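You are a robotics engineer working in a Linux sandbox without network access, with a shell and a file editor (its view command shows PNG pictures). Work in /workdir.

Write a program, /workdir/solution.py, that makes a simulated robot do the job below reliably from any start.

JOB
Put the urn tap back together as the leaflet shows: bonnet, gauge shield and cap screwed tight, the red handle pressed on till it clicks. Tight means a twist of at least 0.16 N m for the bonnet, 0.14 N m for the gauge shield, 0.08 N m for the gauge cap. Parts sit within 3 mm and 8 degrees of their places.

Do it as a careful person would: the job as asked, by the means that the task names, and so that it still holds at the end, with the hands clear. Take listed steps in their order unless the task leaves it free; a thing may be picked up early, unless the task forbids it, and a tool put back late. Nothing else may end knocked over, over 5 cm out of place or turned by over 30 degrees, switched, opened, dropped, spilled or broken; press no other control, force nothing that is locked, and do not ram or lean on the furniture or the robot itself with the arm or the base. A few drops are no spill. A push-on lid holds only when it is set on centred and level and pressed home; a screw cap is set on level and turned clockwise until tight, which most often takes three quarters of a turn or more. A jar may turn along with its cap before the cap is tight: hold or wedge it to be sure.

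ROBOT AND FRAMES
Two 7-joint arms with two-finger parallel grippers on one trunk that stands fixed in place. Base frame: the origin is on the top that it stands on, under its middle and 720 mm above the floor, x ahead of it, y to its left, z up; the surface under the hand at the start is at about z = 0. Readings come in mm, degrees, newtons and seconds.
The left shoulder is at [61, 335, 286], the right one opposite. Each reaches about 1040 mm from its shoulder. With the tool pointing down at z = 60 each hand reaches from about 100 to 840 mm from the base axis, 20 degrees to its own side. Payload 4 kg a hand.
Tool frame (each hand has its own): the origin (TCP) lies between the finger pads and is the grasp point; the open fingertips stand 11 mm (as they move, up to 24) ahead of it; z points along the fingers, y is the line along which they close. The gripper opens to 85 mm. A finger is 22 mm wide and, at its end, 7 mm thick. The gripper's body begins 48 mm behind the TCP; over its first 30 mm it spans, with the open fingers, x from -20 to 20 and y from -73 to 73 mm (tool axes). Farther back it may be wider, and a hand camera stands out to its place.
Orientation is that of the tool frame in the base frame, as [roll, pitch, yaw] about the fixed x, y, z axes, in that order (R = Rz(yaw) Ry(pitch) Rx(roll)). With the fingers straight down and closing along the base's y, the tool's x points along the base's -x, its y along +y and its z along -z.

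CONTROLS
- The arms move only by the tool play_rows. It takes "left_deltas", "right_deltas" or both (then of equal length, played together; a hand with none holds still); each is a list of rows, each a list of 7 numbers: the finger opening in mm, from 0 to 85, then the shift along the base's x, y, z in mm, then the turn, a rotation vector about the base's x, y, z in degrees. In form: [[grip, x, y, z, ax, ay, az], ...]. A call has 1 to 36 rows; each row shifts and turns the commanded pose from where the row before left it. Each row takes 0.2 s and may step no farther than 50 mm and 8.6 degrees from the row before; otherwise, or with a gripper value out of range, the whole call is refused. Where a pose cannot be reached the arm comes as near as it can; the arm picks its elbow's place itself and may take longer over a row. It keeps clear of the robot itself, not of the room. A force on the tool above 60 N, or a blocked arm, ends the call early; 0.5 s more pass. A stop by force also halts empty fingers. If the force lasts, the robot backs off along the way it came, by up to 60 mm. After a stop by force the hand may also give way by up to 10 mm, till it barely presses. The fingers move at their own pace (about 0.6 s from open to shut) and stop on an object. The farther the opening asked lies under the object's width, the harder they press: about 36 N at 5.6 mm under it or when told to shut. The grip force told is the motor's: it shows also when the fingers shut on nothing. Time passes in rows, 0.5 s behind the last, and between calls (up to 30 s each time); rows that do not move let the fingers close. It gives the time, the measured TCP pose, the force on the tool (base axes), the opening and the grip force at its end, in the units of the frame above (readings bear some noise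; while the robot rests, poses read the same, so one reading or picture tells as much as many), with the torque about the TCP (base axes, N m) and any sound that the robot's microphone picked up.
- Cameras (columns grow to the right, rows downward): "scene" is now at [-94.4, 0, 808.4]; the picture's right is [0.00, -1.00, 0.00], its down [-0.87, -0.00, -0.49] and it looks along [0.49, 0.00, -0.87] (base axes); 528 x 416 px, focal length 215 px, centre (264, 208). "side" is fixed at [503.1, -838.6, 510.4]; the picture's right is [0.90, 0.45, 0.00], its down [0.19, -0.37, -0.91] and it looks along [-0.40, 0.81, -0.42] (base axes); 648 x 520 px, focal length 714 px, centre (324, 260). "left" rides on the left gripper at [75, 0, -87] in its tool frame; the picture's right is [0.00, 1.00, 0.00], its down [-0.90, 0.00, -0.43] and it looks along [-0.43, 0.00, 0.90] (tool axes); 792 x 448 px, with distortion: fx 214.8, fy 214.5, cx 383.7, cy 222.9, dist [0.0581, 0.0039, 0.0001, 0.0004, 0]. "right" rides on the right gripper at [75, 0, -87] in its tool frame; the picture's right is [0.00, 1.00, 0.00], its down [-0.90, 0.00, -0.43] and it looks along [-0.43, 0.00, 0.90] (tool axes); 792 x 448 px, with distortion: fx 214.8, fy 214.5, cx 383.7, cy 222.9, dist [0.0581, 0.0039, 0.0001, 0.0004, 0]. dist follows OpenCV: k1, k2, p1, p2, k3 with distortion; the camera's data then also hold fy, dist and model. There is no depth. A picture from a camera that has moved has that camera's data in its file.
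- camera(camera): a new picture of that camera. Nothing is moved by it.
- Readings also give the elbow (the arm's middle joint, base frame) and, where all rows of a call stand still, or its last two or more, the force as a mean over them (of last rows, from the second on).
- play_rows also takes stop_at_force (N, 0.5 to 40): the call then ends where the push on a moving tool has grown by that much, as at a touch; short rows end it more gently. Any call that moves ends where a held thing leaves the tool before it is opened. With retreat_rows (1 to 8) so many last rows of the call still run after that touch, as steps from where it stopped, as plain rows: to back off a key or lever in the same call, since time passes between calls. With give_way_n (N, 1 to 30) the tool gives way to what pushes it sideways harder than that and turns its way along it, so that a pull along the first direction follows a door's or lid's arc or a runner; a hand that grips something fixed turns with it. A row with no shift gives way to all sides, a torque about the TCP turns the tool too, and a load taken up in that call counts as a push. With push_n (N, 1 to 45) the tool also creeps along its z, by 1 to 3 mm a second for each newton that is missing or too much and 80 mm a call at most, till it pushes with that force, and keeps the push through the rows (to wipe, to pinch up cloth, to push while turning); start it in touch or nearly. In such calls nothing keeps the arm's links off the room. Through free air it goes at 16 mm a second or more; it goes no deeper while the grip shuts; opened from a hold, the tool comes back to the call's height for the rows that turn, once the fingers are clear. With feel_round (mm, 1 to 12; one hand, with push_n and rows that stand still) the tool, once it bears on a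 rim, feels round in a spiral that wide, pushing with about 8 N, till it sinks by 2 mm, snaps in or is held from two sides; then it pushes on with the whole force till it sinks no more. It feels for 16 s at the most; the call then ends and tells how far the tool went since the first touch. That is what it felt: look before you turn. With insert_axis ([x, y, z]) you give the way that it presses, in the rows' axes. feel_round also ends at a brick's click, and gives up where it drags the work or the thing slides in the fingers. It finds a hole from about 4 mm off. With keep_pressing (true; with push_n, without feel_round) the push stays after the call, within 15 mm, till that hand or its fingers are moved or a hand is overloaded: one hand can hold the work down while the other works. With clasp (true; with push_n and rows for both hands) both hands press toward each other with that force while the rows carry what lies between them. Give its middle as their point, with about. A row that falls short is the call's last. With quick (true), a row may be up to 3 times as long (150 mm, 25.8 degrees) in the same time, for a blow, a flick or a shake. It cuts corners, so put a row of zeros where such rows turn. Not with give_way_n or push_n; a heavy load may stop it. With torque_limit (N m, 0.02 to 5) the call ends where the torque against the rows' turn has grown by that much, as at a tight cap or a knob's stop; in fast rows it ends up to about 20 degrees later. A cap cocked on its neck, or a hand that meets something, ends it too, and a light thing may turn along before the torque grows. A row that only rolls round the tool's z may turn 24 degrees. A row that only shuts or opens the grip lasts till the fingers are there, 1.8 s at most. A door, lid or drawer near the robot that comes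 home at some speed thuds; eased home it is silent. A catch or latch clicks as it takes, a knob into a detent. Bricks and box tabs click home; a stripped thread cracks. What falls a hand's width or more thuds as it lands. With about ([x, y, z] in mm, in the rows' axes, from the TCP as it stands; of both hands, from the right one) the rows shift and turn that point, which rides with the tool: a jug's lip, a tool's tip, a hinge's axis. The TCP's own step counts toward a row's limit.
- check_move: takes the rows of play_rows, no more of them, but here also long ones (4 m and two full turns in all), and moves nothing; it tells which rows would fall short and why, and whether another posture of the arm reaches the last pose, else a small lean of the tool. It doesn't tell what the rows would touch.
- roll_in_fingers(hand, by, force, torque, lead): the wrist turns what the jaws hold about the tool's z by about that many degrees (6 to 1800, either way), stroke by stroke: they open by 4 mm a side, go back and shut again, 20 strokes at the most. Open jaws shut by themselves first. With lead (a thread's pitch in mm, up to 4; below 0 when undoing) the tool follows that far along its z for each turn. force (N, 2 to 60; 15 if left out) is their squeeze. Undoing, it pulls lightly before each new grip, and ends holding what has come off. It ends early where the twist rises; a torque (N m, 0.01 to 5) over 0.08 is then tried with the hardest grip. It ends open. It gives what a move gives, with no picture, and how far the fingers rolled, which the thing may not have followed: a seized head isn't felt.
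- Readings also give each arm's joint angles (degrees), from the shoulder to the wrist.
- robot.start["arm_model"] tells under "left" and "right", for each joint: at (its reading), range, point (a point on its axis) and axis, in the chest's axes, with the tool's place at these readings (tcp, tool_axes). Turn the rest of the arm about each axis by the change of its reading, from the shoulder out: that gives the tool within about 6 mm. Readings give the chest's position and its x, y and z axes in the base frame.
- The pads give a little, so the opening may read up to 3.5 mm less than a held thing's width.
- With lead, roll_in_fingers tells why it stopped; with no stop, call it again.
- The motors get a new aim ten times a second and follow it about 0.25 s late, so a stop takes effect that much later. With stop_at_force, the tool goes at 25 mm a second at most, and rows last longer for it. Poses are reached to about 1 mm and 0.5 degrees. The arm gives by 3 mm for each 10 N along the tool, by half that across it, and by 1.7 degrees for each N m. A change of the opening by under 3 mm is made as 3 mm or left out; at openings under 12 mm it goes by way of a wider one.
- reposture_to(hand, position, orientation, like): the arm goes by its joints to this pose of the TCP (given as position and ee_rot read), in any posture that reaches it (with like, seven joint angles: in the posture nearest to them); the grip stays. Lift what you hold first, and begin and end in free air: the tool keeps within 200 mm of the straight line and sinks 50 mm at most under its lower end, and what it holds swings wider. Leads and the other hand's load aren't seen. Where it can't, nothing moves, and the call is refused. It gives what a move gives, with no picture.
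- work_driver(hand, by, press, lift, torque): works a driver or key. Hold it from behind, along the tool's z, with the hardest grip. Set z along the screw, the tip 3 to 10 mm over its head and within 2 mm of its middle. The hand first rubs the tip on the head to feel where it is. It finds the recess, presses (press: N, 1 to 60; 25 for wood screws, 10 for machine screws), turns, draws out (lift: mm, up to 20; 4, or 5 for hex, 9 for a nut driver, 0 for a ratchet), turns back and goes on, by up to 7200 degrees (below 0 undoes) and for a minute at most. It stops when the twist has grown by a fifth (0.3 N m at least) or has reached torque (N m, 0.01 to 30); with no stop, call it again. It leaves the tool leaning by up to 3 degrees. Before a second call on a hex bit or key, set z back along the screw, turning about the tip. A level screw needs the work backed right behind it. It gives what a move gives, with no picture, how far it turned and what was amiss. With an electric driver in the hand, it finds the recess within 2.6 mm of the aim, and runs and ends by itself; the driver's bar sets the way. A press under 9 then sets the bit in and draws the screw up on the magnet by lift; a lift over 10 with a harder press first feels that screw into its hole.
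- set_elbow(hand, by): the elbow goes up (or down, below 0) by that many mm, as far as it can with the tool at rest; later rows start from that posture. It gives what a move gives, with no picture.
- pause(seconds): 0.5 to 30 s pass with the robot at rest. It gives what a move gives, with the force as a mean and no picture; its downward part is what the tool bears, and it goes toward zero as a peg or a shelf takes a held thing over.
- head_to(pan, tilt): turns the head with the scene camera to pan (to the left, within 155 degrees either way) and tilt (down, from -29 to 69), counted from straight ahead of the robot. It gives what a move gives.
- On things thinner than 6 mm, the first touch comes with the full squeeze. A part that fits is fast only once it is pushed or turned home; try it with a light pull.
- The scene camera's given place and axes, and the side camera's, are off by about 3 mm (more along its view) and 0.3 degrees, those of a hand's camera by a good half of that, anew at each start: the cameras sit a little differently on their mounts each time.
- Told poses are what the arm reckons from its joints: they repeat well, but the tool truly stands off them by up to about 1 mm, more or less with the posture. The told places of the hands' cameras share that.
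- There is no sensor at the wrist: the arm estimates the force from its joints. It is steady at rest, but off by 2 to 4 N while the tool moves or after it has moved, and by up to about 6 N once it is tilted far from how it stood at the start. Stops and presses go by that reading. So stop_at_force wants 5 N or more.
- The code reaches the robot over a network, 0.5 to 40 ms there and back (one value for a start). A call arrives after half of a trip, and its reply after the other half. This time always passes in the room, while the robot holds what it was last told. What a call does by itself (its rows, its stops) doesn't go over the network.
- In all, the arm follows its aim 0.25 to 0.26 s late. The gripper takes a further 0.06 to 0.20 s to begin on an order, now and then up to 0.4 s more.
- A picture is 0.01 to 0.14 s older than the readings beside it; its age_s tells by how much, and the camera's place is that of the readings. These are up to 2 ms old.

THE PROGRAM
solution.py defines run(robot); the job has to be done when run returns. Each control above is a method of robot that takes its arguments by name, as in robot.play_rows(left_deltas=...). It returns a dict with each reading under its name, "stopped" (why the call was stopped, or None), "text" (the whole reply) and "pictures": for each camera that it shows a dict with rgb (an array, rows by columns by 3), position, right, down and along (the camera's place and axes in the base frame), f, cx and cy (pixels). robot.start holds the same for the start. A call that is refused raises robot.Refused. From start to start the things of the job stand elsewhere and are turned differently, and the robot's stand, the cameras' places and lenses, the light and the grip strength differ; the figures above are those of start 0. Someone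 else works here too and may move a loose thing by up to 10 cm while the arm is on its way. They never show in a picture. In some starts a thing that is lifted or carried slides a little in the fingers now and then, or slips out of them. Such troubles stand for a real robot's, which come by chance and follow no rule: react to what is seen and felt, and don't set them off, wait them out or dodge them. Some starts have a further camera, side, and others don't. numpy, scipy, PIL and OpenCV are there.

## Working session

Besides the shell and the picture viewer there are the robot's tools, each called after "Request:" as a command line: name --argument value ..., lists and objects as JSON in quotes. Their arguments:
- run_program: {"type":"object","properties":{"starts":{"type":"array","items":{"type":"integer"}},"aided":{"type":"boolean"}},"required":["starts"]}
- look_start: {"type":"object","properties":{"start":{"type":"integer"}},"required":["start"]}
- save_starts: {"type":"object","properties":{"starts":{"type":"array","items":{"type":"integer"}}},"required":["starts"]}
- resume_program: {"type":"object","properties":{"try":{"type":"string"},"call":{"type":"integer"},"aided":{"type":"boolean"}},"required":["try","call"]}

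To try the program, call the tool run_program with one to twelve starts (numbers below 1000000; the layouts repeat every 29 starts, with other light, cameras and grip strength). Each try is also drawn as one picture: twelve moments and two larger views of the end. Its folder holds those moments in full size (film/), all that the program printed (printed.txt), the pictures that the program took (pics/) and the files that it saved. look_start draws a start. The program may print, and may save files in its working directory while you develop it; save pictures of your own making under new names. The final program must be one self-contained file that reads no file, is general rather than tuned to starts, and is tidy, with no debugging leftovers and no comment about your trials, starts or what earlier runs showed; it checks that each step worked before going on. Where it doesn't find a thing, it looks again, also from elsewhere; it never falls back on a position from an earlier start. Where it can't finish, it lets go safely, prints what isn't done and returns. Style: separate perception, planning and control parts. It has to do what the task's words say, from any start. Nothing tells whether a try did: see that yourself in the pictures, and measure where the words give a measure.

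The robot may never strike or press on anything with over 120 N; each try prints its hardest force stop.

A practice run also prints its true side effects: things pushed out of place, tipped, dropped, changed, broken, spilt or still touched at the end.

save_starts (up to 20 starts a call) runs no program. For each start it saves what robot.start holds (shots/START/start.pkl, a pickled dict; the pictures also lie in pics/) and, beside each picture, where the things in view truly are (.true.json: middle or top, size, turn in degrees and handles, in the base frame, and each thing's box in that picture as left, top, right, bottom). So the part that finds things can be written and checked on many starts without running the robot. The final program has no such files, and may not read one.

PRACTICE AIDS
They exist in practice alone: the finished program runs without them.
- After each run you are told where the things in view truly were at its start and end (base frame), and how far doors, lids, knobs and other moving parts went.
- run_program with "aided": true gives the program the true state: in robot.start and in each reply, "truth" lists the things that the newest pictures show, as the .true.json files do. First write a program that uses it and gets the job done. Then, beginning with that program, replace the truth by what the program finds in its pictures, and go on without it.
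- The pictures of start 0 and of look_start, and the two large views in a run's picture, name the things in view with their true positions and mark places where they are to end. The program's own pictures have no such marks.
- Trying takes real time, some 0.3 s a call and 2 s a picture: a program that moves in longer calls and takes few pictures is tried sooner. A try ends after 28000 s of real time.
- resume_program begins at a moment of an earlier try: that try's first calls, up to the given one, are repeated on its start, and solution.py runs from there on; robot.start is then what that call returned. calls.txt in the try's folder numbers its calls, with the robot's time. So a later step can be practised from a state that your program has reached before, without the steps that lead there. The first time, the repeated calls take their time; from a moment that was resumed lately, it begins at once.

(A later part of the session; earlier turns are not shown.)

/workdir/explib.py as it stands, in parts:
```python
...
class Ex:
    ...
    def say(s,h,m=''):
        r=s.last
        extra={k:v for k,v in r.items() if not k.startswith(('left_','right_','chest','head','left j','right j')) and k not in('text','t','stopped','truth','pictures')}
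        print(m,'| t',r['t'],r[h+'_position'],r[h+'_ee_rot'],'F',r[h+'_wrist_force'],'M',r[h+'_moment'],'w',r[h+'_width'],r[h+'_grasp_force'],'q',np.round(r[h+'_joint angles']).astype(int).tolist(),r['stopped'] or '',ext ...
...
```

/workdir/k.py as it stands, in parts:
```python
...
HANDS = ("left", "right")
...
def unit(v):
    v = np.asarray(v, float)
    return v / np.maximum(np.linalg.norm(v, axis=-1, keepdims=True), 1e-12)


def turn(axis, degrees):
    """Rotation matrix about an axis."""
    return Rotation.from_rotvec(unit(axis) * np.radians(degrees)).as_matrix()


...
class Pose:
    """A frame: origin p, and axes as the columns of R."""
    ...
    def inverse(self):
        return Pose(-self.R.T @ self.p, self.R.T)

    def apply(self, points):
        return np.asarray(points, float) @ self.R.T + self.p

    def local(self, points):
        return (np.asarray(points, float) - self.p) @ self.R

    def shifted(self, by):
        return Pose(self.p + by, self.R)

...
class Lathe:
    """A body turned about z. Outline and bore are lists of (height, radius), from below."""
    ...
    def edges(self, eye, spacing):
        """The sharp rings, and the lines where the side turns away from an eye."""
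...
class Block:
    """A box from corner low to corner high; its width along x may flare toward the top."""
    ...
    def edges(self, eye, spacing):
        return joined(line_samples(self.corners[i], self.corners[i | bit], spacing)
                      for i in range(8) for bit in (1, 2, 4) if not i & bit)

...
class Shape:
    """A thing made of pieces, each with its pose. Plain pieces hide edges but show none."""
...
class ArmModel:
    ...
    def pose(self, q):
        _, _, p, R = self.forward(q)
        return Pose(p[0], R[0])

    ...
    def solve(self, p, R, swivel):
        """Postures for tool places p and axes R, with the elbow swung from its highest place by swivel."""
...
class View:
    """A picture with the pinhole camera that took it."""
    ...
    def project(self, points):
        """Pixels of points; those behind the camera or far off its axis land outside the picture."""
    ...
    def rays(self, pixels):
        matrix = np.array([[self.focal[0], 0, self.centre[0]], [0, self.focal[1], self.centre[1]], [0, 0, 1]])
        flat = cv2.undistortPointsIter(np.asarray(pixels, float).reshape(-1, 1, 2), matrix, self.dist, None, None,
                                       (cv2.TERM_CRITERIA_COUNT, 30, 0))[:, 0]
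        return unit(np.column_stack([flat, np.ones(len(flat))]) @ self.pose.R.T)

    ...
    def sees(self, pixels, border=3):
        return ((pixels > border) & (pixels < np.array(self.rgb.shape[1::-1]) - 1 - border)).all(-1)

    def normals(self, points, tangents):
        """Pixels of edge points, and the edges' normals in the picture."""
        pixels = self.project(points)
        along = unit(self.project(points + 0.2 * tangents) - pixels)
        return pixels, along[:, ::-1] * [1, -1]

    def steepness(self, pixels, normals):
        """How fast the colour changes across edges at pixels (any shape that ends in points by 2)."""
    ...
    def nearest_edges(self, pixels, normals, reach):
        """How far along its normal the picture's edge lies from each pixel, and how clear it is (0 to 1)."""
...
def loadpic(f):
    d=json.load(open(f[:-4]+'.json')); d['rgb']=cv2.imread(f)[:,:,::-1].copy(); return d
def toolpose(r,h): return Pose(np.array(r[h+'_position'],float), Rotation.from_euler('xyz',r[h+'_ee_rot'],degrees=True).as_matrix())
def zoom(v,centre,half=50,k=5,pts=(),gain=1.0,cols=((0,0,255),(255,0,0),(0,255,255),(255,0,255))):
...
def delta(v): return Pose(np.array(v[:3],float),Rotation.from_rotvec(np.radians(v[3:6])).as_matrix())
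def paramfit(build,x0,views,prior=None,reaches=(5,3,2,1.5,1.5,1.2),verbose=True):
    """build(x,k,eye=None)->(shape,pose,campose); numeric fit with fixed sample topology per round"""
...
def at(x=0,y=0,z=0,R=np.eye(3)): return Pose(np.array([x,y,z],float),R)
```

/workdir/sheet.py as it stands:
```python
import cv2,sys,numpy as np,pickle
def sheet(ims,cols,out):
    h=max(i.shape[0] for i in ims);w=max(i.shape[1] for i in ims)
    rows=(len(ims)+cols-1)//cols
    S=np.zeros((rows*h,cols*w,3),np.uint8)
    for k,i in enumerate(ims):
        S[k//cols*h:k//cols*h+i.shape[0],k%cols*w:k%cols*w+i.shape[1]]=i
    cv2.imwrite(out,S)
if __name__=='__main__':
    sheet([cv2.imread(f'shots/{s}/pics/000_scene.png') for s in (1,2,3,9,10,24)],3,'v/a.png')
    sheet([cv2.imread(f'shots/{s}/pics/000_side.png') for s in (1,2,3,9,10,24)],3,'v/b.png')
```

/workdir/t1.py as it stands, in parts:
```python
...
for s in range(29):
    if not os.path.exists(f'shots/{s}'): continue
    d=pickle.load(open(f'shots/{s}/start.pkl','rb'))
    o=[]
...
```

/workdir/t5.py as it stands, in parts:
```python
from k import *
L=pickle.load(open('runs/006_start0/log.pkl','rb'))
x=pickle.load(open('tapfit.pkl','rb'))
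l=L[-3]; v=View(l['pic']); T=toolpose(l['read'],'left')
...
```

View /workdir/v/a.png

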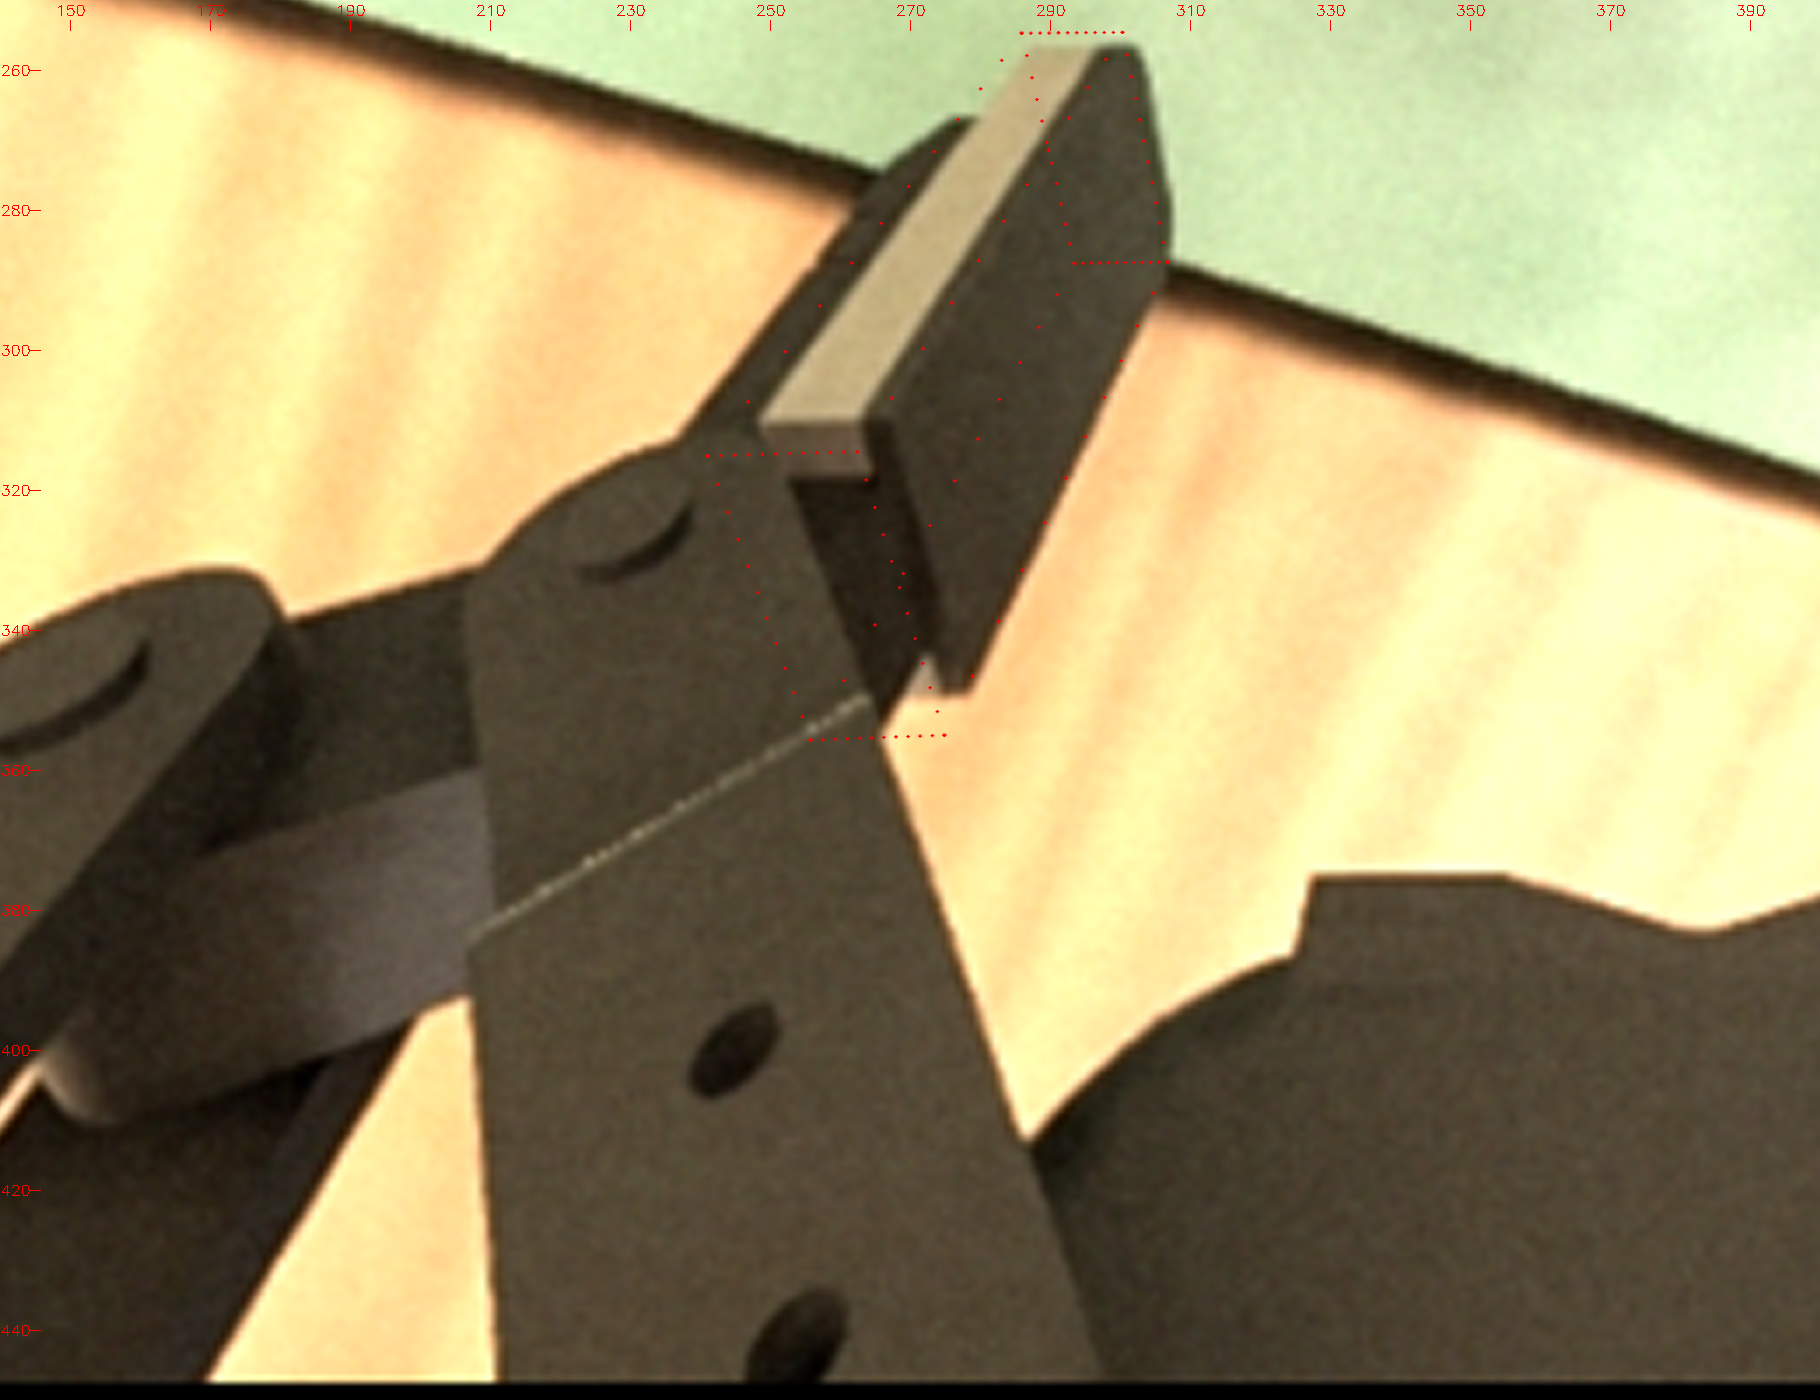

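```bash
cd /workdir; cat > t6.py <<'E'
from k import *
import os
from scipy.sparse import lil_matrix
L=pickle.load(open('runs/006_start0/log.pkl','rb'))
x=pickle.load(open('tapfit.pkl','rb'))
l=L[-3]; v=View(l['pic']); T=toolpose(l['read'],'left')
v.pose=T.inverse()@v.pose@delta(x[22:28]*[1,1,.5,1,1,1])
# segments run with the gripper on their right-hand side in the picture
S=[((1035,46),(1125,46),0,9),((1142,60),(1168,190),1,-42.65),((1155,315),(978,680),1,-42.65),((985,110),(1025,55),0,11),((690,420),(850,220),0,6.5),
((495,1370),(472,1020),0,19.5),((1320,875),(1495,875),0,9),((1520,880),(1670,925),0,9),((300,615),(470,570),0,5),((410,1030),(215,1370),0,-10),((1050,1120),(1140,1035),0,20),((1170,1015),(1270,965),0,20),
(((40-140)*7,(436-250)*7),((120-140)*7,(357-250)*7),0,13)]
seg0=[]
for a,b,ax,val in S:
    r=v.rays(np.array([a,b])/7+[140,250]); seg0.append(v.pose.p+r*((val-v.pose.p[ax])/r[:,ax:ax+1]))
seg0=np.array(seg0); ray0=unit(seg0-v.pose.p)
nrm=unit(np.cross(ray0[:,0],ray0[:,1]))
def segs(y): 
    y=y.reshape(-1,2,2); return seg0+y[...,:1]*ray0+y[...,1:]*nrm[:,None]
NS=8
def samples(sg):
    f=(np.arange(NS)[:,None]+.5)/NS
    p=(sg[:,:1]*(1-f)+sg[:,1:]*f).reshape(-1,3); t=np.repeat(unit(sg[:,1]-sg[:,0]),NS,0)
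    return np.vstack([p,p*[1,-1,1]]),np.vstack([t,-t*[1,-1,1]])
V=[];told=[];tag=[]
for s in range(29):
    if not os.path.exists(f'shots/{s}'): continue
    d=pickle.load(open(f'shots/{s}/start.pkl','rb'))
    for h in HANDS:
        w=View(d['pictures'][h]); V.append(w); told.append(toolpose(d,h).inverse()@w.pose); tag.append((s,h))
told=[Pose(np.mean([t.p for t in told[k%2::2]],0),Rotation.from_matrix([t.R for t in told[k%2::2]]).mean().as_matrix()) for k in range(len(told))]
n=len(V); C=np.zeros((n,7)); y=np.zeros(len(S)*4)
p,t=samples(segs(y))
for k,w in enumerate(V):
    best=(-1,)
    for dx in range(-5,6):
      for dy in range(-5,6):
        for dz in range(-5,6):
            w.pose=told[k]@delta([dx,dy,dz,0,0,0]); sc=np.minimum(w.steepness(*w.normals(p,t)),20).mean()
            if sc>best[0]: best=(sc,dx,dy,dz)
    C[k,:3]=best[1:]
for reach in (4,3,2,2,1.5,1.5):
    p,t=samples(segs(y)); D=[]
    for k,w in enumerate(V):
        w.pose=told[k]@delta(C[k]); u,nn=w.normals(p,t); o,c=w.nearest_edges(u,nn,reach)
        D.append((u+o[:,None]*nn,nn,np.sqrt(c/(1+((o+C[k,6])/max(reach/3,.4))**2))*w.sees(u)))
    def res(z):
        yy=z[:len(y)];CC=z[len(y):].reshape(n,7); sg=segs(yy); p,t=samples(sg);R=[]
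        for k,w in enumerate(V):
            w.pose=told[k]@delta(CC[k]); u,nn,c=D[k]
            R.append(np.r_[c*(((w.project(p)-u)*nn).sum(1)-CC[k,6]),CC[k]/[1.5,1.5,1.5,.15,.15,.15,.3]*.3])
        return np.r_[np.concatenate(R),yy[::2]/10*.3,(sg[1:3,:,1].ravel()+42.65)*30]
    z=np.r_[y,C.ravel()]; m=len(p)+7
    sp=lil_matrix((len(res(z)),len(z))); sp[:,:len(y)]=1
    for k in range(n): sp[k*m:(k+1)*m,len(y)+7*k:len(y)+7*k+7]=1
    from scipy.optimize._numdiff import approx_derivative,group_columns
    for it in range(2):
        J=approx_derivative(res,z,sparsity=(sp,group_columns(sp)),abs_step=1e-4).toarray()
        z=z-np.linalg.solve(J.T@J,J.T@res(z))
    y=z[:len(y)];C=z[len(y):].reshape(n,7); print(reach,np.median(abs(res(z))))
print(segs(y).round(2).tolist()); print('mean',C[::2].mean(0),C[1::2].mean(0),'sd',C.std(0)); print('start0',C[0],C[1], (told[0]@delta(C[0])).p)
R=res(z)[:n*m].reshape(n,m)[:,:-7].reshape(n,2,-1,NS); print(np.sqrt((R**2).mean((0,1,3))),R.mean((0,3)))
pickle.dump((segs(y),C,told,tag),open('gripcal.pkl','wb'))
E
time python3 t6.py
```

```text
4 0.07360363648118055
3 0.08034624113667072
2 0.0791370289110451
2 0.07866430479261274
1.5 0.07733097011709725
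1.5 0.07692811917387438
[[[10.32, -48.62, 8.04], [9.83, -42.35, 8.48]], [[8.15, -42.65, 10.84], [-4.46, -42.65, 11.04]], [[-11.2, -42.65, 5.08], [-11.26, -42.65, -23.98]], [[10.17, -49.48, 2.24], [11.1, -48.51, 7.34]], [[6.67, -55.95, -21.04], [6.93, -55.62, -5.07]], [[16.74, -33.31, -62.78], [16.71, -40.26, -54.6]], [[9.62, -14.66, -48.32], [9.47, -7.72, -48.25]], [[9.65, -6.94, -48.6], [9.55, -0.95, -50.16]], [[6.19, -66.94, -32.74], [6.69, -60.49, -30.93]], [[-12.43, -62.28, -39.45], [-12.41, -60.82, -50.65]], [[7.62, -22.65, -53.93], [7.76, -20.14, -51.74]], [[7.53, -19.47, -51.19], [7.52, -16.09, -49.72]], [[11.52, -72.04, -56.12], [11.49, -74.04, -40.6]]]
mean [-0.24  0.49 -0.5  -0.01 -0.02  0.03  0.02] [-0.57 -0.55  0.51  0.01  0.   -0.02 -0.02] sd [1.11 1.22 2.01 0.1  0.08 0.11 0.11]
start0 [ 0.11 -0.31  1.16 -0.02 -0.04  0.12 -0.01] [ 0.89 -1.33  0.5  -0.07  0.04  0.11 -0.07] [ 74.26   0.27 -85.51]
[0.17 0.13 0.09 0.14 0.13 0.11 0.1  0.07 0.11 0.09 0.13 0.16 0.1 ] [[ 0.   -0.05 -0.04  0.02  0.02 -0.03  0.01 -0.01  0.02  0.02  0.04  0.03 -0.04]
 [-0.01  0.04  0.04 -0.03 -0.02  0.04 -0.01  0.01 -0.02 -0.02 -0.03 -0.02  0.04]]
real	0m19.676s
user	0m20.526s
sys	0m0.853s
```

```bash
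cd /workdir; cat > t7.py <<'E'
from k import *
L=pickle.load(open('runs/006_start0/log.pkl','rb'))
SG,C,_,_=pickle.load(open('gripcal.pkl','rb'))
ims=[]
def job(name,par,mk,centre,half,extra=(),hv=0.2):
    ls=[l for l in L if l['name']==name]+list(extra)
    V=[View(l['pic']) for l in ls]; told=[v.pose@delta(C[0 if l['cam']=='left' else 1]) for v,l in zip(V,ls)]
    names=list(par); n=len(names)
    x0=[par[k][0] for k in names]+[0]*(3*len(V)); prior=[par[k][1] for k in names]+[hv]*(3*len(V))
    def build(x,k):
        sh,pose=mk(type('o',(),dict(zip(names,x)))); return sh,pose,told[k].shifted(x[n+3*k:n+3*k+3])
    x,_=paramfit(build,np.array(x0,float),V,prior,reaches=(3,3,2,2,1.5,1.2,1.2))
    print(name,{k:round(float(v),2) for k,v in zip(names,x)})
    for k in list(range(len(V)))[-3:]:
        sh,pose,cp=build(x,k);V[k].pose=cp
        ims.append(zoom(V[k],centre,half,160/half,[pose.apply(sh.edges(pose.local(cp.p))[0][::2])],1.2)[::-1,::-1])
def ex(f): return dict(pic=loadpic('runs/004_start0/pics/'+f+'.png'),cam=f[4:])
def ly(d,tilt): return turn(Z,d)@turn(Y,tilt)
job('tap',dict(x=(266,2),y=(23,2),yaw=(-90.8,2),x0=(-34,2),x1=(135,2),hw=(33,2),pz=(7.5,.5),wz=(72,2),wr=(15.3,2),wi=(11.3,1),nx=(68,2),nz=(90,2),nr=(12,2),ni=(7.6,1),px0=(106,2),px1=(117,2),phw=(19.5,2),pt=(72,2),bx0=(-24,2),bx1=(126.6,2),by=(25,2),bz=(11,2),br=(4.5,1)),
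 lambda g:(Shape(Block([g.x0,-g.hw,0],[g.x1,g.hw,g.pz]),Block([g.px0,-g.phw,8],[g.px1,g.phw,g.pt]),Lathe([(40,g.wr),(g.wz,g.wr)],[(58,g.wi),(g.wz,g.wi)],rings=[(g.wz,g.wr),(g.wz,g.wi)],sides=False),
 (Lathe([(40,g.nr),(g.nz,g.nr)],[(68,g.ni),(g.nz,g.ni)],rings=[(g.nz,g.nr),(g.nz,g.ni)],sides=False),at(g.nx)),*[(Lathe([(6,g.br),(g.bz,g.br)],rings=[(g.bz,g.br)],sides=False),at(bx,s*g.by)) for bx in (g.bx0,g.bx1) for s in (-1,1)],
 plain=[(Lathe([(0,11),(105,11)]),at(0,0,48,turn(Y,90))),Block([96,-16,32],[105,16,64]),Lathe([(18,8),(40,8)])]),at(g.x,g.y,0,turn(Z,g.yaw))),(266,0,70),64)
job('bonnet',dict(x=(179,2),y=(-99,2),r0=(20.3,2),r1=(19,2),h1=(22,5),r2=(15,2),h=(41,2),ri=(5,1)),lambda g:(Shape(Lathe([(0,g.r0),(g.h1,g.r1),(g.h,g.r2)],[(0,g.ri),(g.h,g.ri)],rings=[(0,g.r0),(g.h,g.r2),(g.h,g.ri)])),at(g.x,g.y)),(179,-99,20),40,[ex('037_right')])
job('seal',dict(x=(194,2),y=(-164,2),r=(7,1),h=(8,1),ri=(3,1)),lambda g:(Shape(Lathe([(0,g.r),(g.h,g.r)],[(0,g.ri),(g.h,g.ri)])),at(g.x,g.y)),(194,-164,4),20,[ex('037_right')])
job('cap',dict(x=(247,2),y=(-179,2),r=(16,1),h=(15,1),rt=(15,1)),lambda g:(Shape(Lathe([(0,g.r),(g.h-1.5,g.r),(g.h,g.rt)],rings=[(0,g.r),(g.h,g.rt)])),at(g.x,g.y)),(247,-179,8),32,[ex('009_left')])
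job('spring',dict(x=(101,2),y=(-91,2),r=(7.5,1),h=(16,1),ri=(5.5,1)),lambda g:(Shape(Lathe([(0,g.r),(g.h,g.r)],[(0,g.ri),(g.h,g.ri)])),at(g.x,g.y)),(101,-91,8),20)
job('cup',dict(x=(189,2),y=(-318,2),r=(10.5,1),h=(22,1),ri=(5,1),rb=(9,1)),lambda g:(Shape(Lathe([(0,g.rb),(3,g.r),(g.h,g.r)],[(5,g.ri),(g.h,g.ri)])),at(g.x,g.y)),(189,-318,11),50,[ex('037_right'),ex('039_right'),ex('055_right')])
job('stem',dict(x=(200,2),y=(214,2),rp=(4,1),r=(4,1),h=(52.5,1),rc=(8,1),h0=(12,3),h1=(15,3)),lambda g:(Shape(Lathe([(0,g.rp),(g.h0,g.rp),(g.h0,g.rc),(g.h1,g.rc),(g.h1,g.r),(g.h,g.r)])),at(g.x,g.y)),(200,214,26),64,[ex('014_left'),ex('029_left'),ex('027_left')])
job('tube',dict(x=(284,2),y=(138,2),r=(7,1),h=(104,1),ri=(5.7,1),bx=(284,2),by=(163,2),yaw=(-91,2)),lambda g:(Shape((Lathe([(18,g.r),(g.h,g.r)],[(18,g.ri),(g.h,g.ri)]),at(g.x,g.y)),(Block([-50,-20,0],[50,20,18]),at(g.bx,g.by,0,turn(Z,g.yaw)))),at()),(284,138,70),64)
job('shield',dict(x=(403,2),y=(322,2),z=(14,.3),yaw=(-158,2),tilt=(93,1),r=(12.2,1),rc=(16,1),hc=(14,2),h=(96,2)),lambda g:(Shape(Lathe([(0,g.rc),(g.hc,g.rc),(g.hc,g.r),(g.h,g.r)])),at(g.x,g.y,g.z,ly(g.yaw,g.tilt))@at(0,0,-48)),(403,322,14),80,[ex('024_left'),ex('027_left')])
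job('handle',dict(x=(218,2),y=(79,2),z=(9,.5),yaw=(73,2),tilt=(97,2),r=(10,1),hc=(17,2),h=(50,2),w=(7,1),fl=(3.5,1),t=(5,1),ri=(4.3,1)),lambda g:(Shape(Lathe([(0,g.r),(g.hc,g.r)],[(0,g.ri),(12,g.ri)]),Block([-g.w,-g.t,g.hc],[g.w,g.t,g.h],g.fl)),at(g.x,g.y,g.z,ly(g.yaw,g.tilt)@turn(Z,90))@at(0,0,-25)),(218,79,9),40)
sheet(ims,6,'v/a.png')
E
time python3 t7.py
```

```text
median res 0.17414292486781607
tap {'x': 265.99, 'y': 23.27, 'yaw': -90.8, 'x0': -33.81, 'x1': 135.0, 'hw': 33.33, 'pz': 6.5, 'wz': 72.16, 'wr': 15.32, 'wi': 12.09, 'nx': 67.8, 'nz': 90.28, 'nr': 11.9, 'ni': 8.07, 'px0': 106.47, 'px1': 117.25, 'phw': 19.44, 'pt': 71.52, 'bx0': -24.08, 'bx1': 126.76, 'by': 25.02, 'bz': 12.13, 'br': 4.7}
median res 0.10961739423215766
bonnet {'x': 179.65, 'y': -99.16, 'r0': 20.11, 'r1': 20.32, 'h1': 23.02, 'r2': 14.02, 'h': 41.9, 'ri': 4.56}
median res 0.12418781008721431
seal {'x': 193.46, 'y': -164.32, 'r': 7.03, 'h': 8.36, 'ri': 2.96}
median res 0.15074090363336318
cap {'x': 247.32, 'y': -179.15, 'r': 15.64, 'h': 15.55, 'rt': 14.19}
median res 0.18600877129572996
spring {'x': 100.95, 'y': -91.54, 'r': 7.16, 'h': 16.39, 'ri': 5.35}
median res 0.10827968596699022
cup {'x': 189.23, 'y': -317.99, 'r': 10.62, 'h': 21.91, 'ri': 5.23, 'rb': 8.5}
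median res 0.15675488343945793
stem {'x': 200.94, 'y': 213.57, 'rp': 3.64, 'r': 3.81, 'h': 51.52, 'rc': 8.04, 'h0': 14.28, 'h1': 14.45}
median res 0.12046773375310169
tube {'x': 284.0, 'y': 137.74, 'r': 7.0, 'h': 104.16, 'ri': 7.0, 'bx': 284.5, 'by': 162.8, 'yaw': -90.89}
median res 0.11218606246783987
shield {'x': 404.33, 'y': 322.23, 'z': 14.67, 'yaw': -157.46, 'tilt': 93.29, 'r': 11.78, 'rc': 15.79, 'hc': 14.11, 'h': 95.78}
median res 0.0
handle {'x': 219.39, 'y': 79.36, 'z': 8.86, 'yaw': 72.68, 'tilt': 97.84, 'r': 9.74, 'hc': 14.25, 'h': 50.39, 'w': 6.85, 'fl': 2.46, 't': 4.32, 'ri': 4.34}
real	0m32.194s
user	0m38.930s
sys	0m0.185s
```

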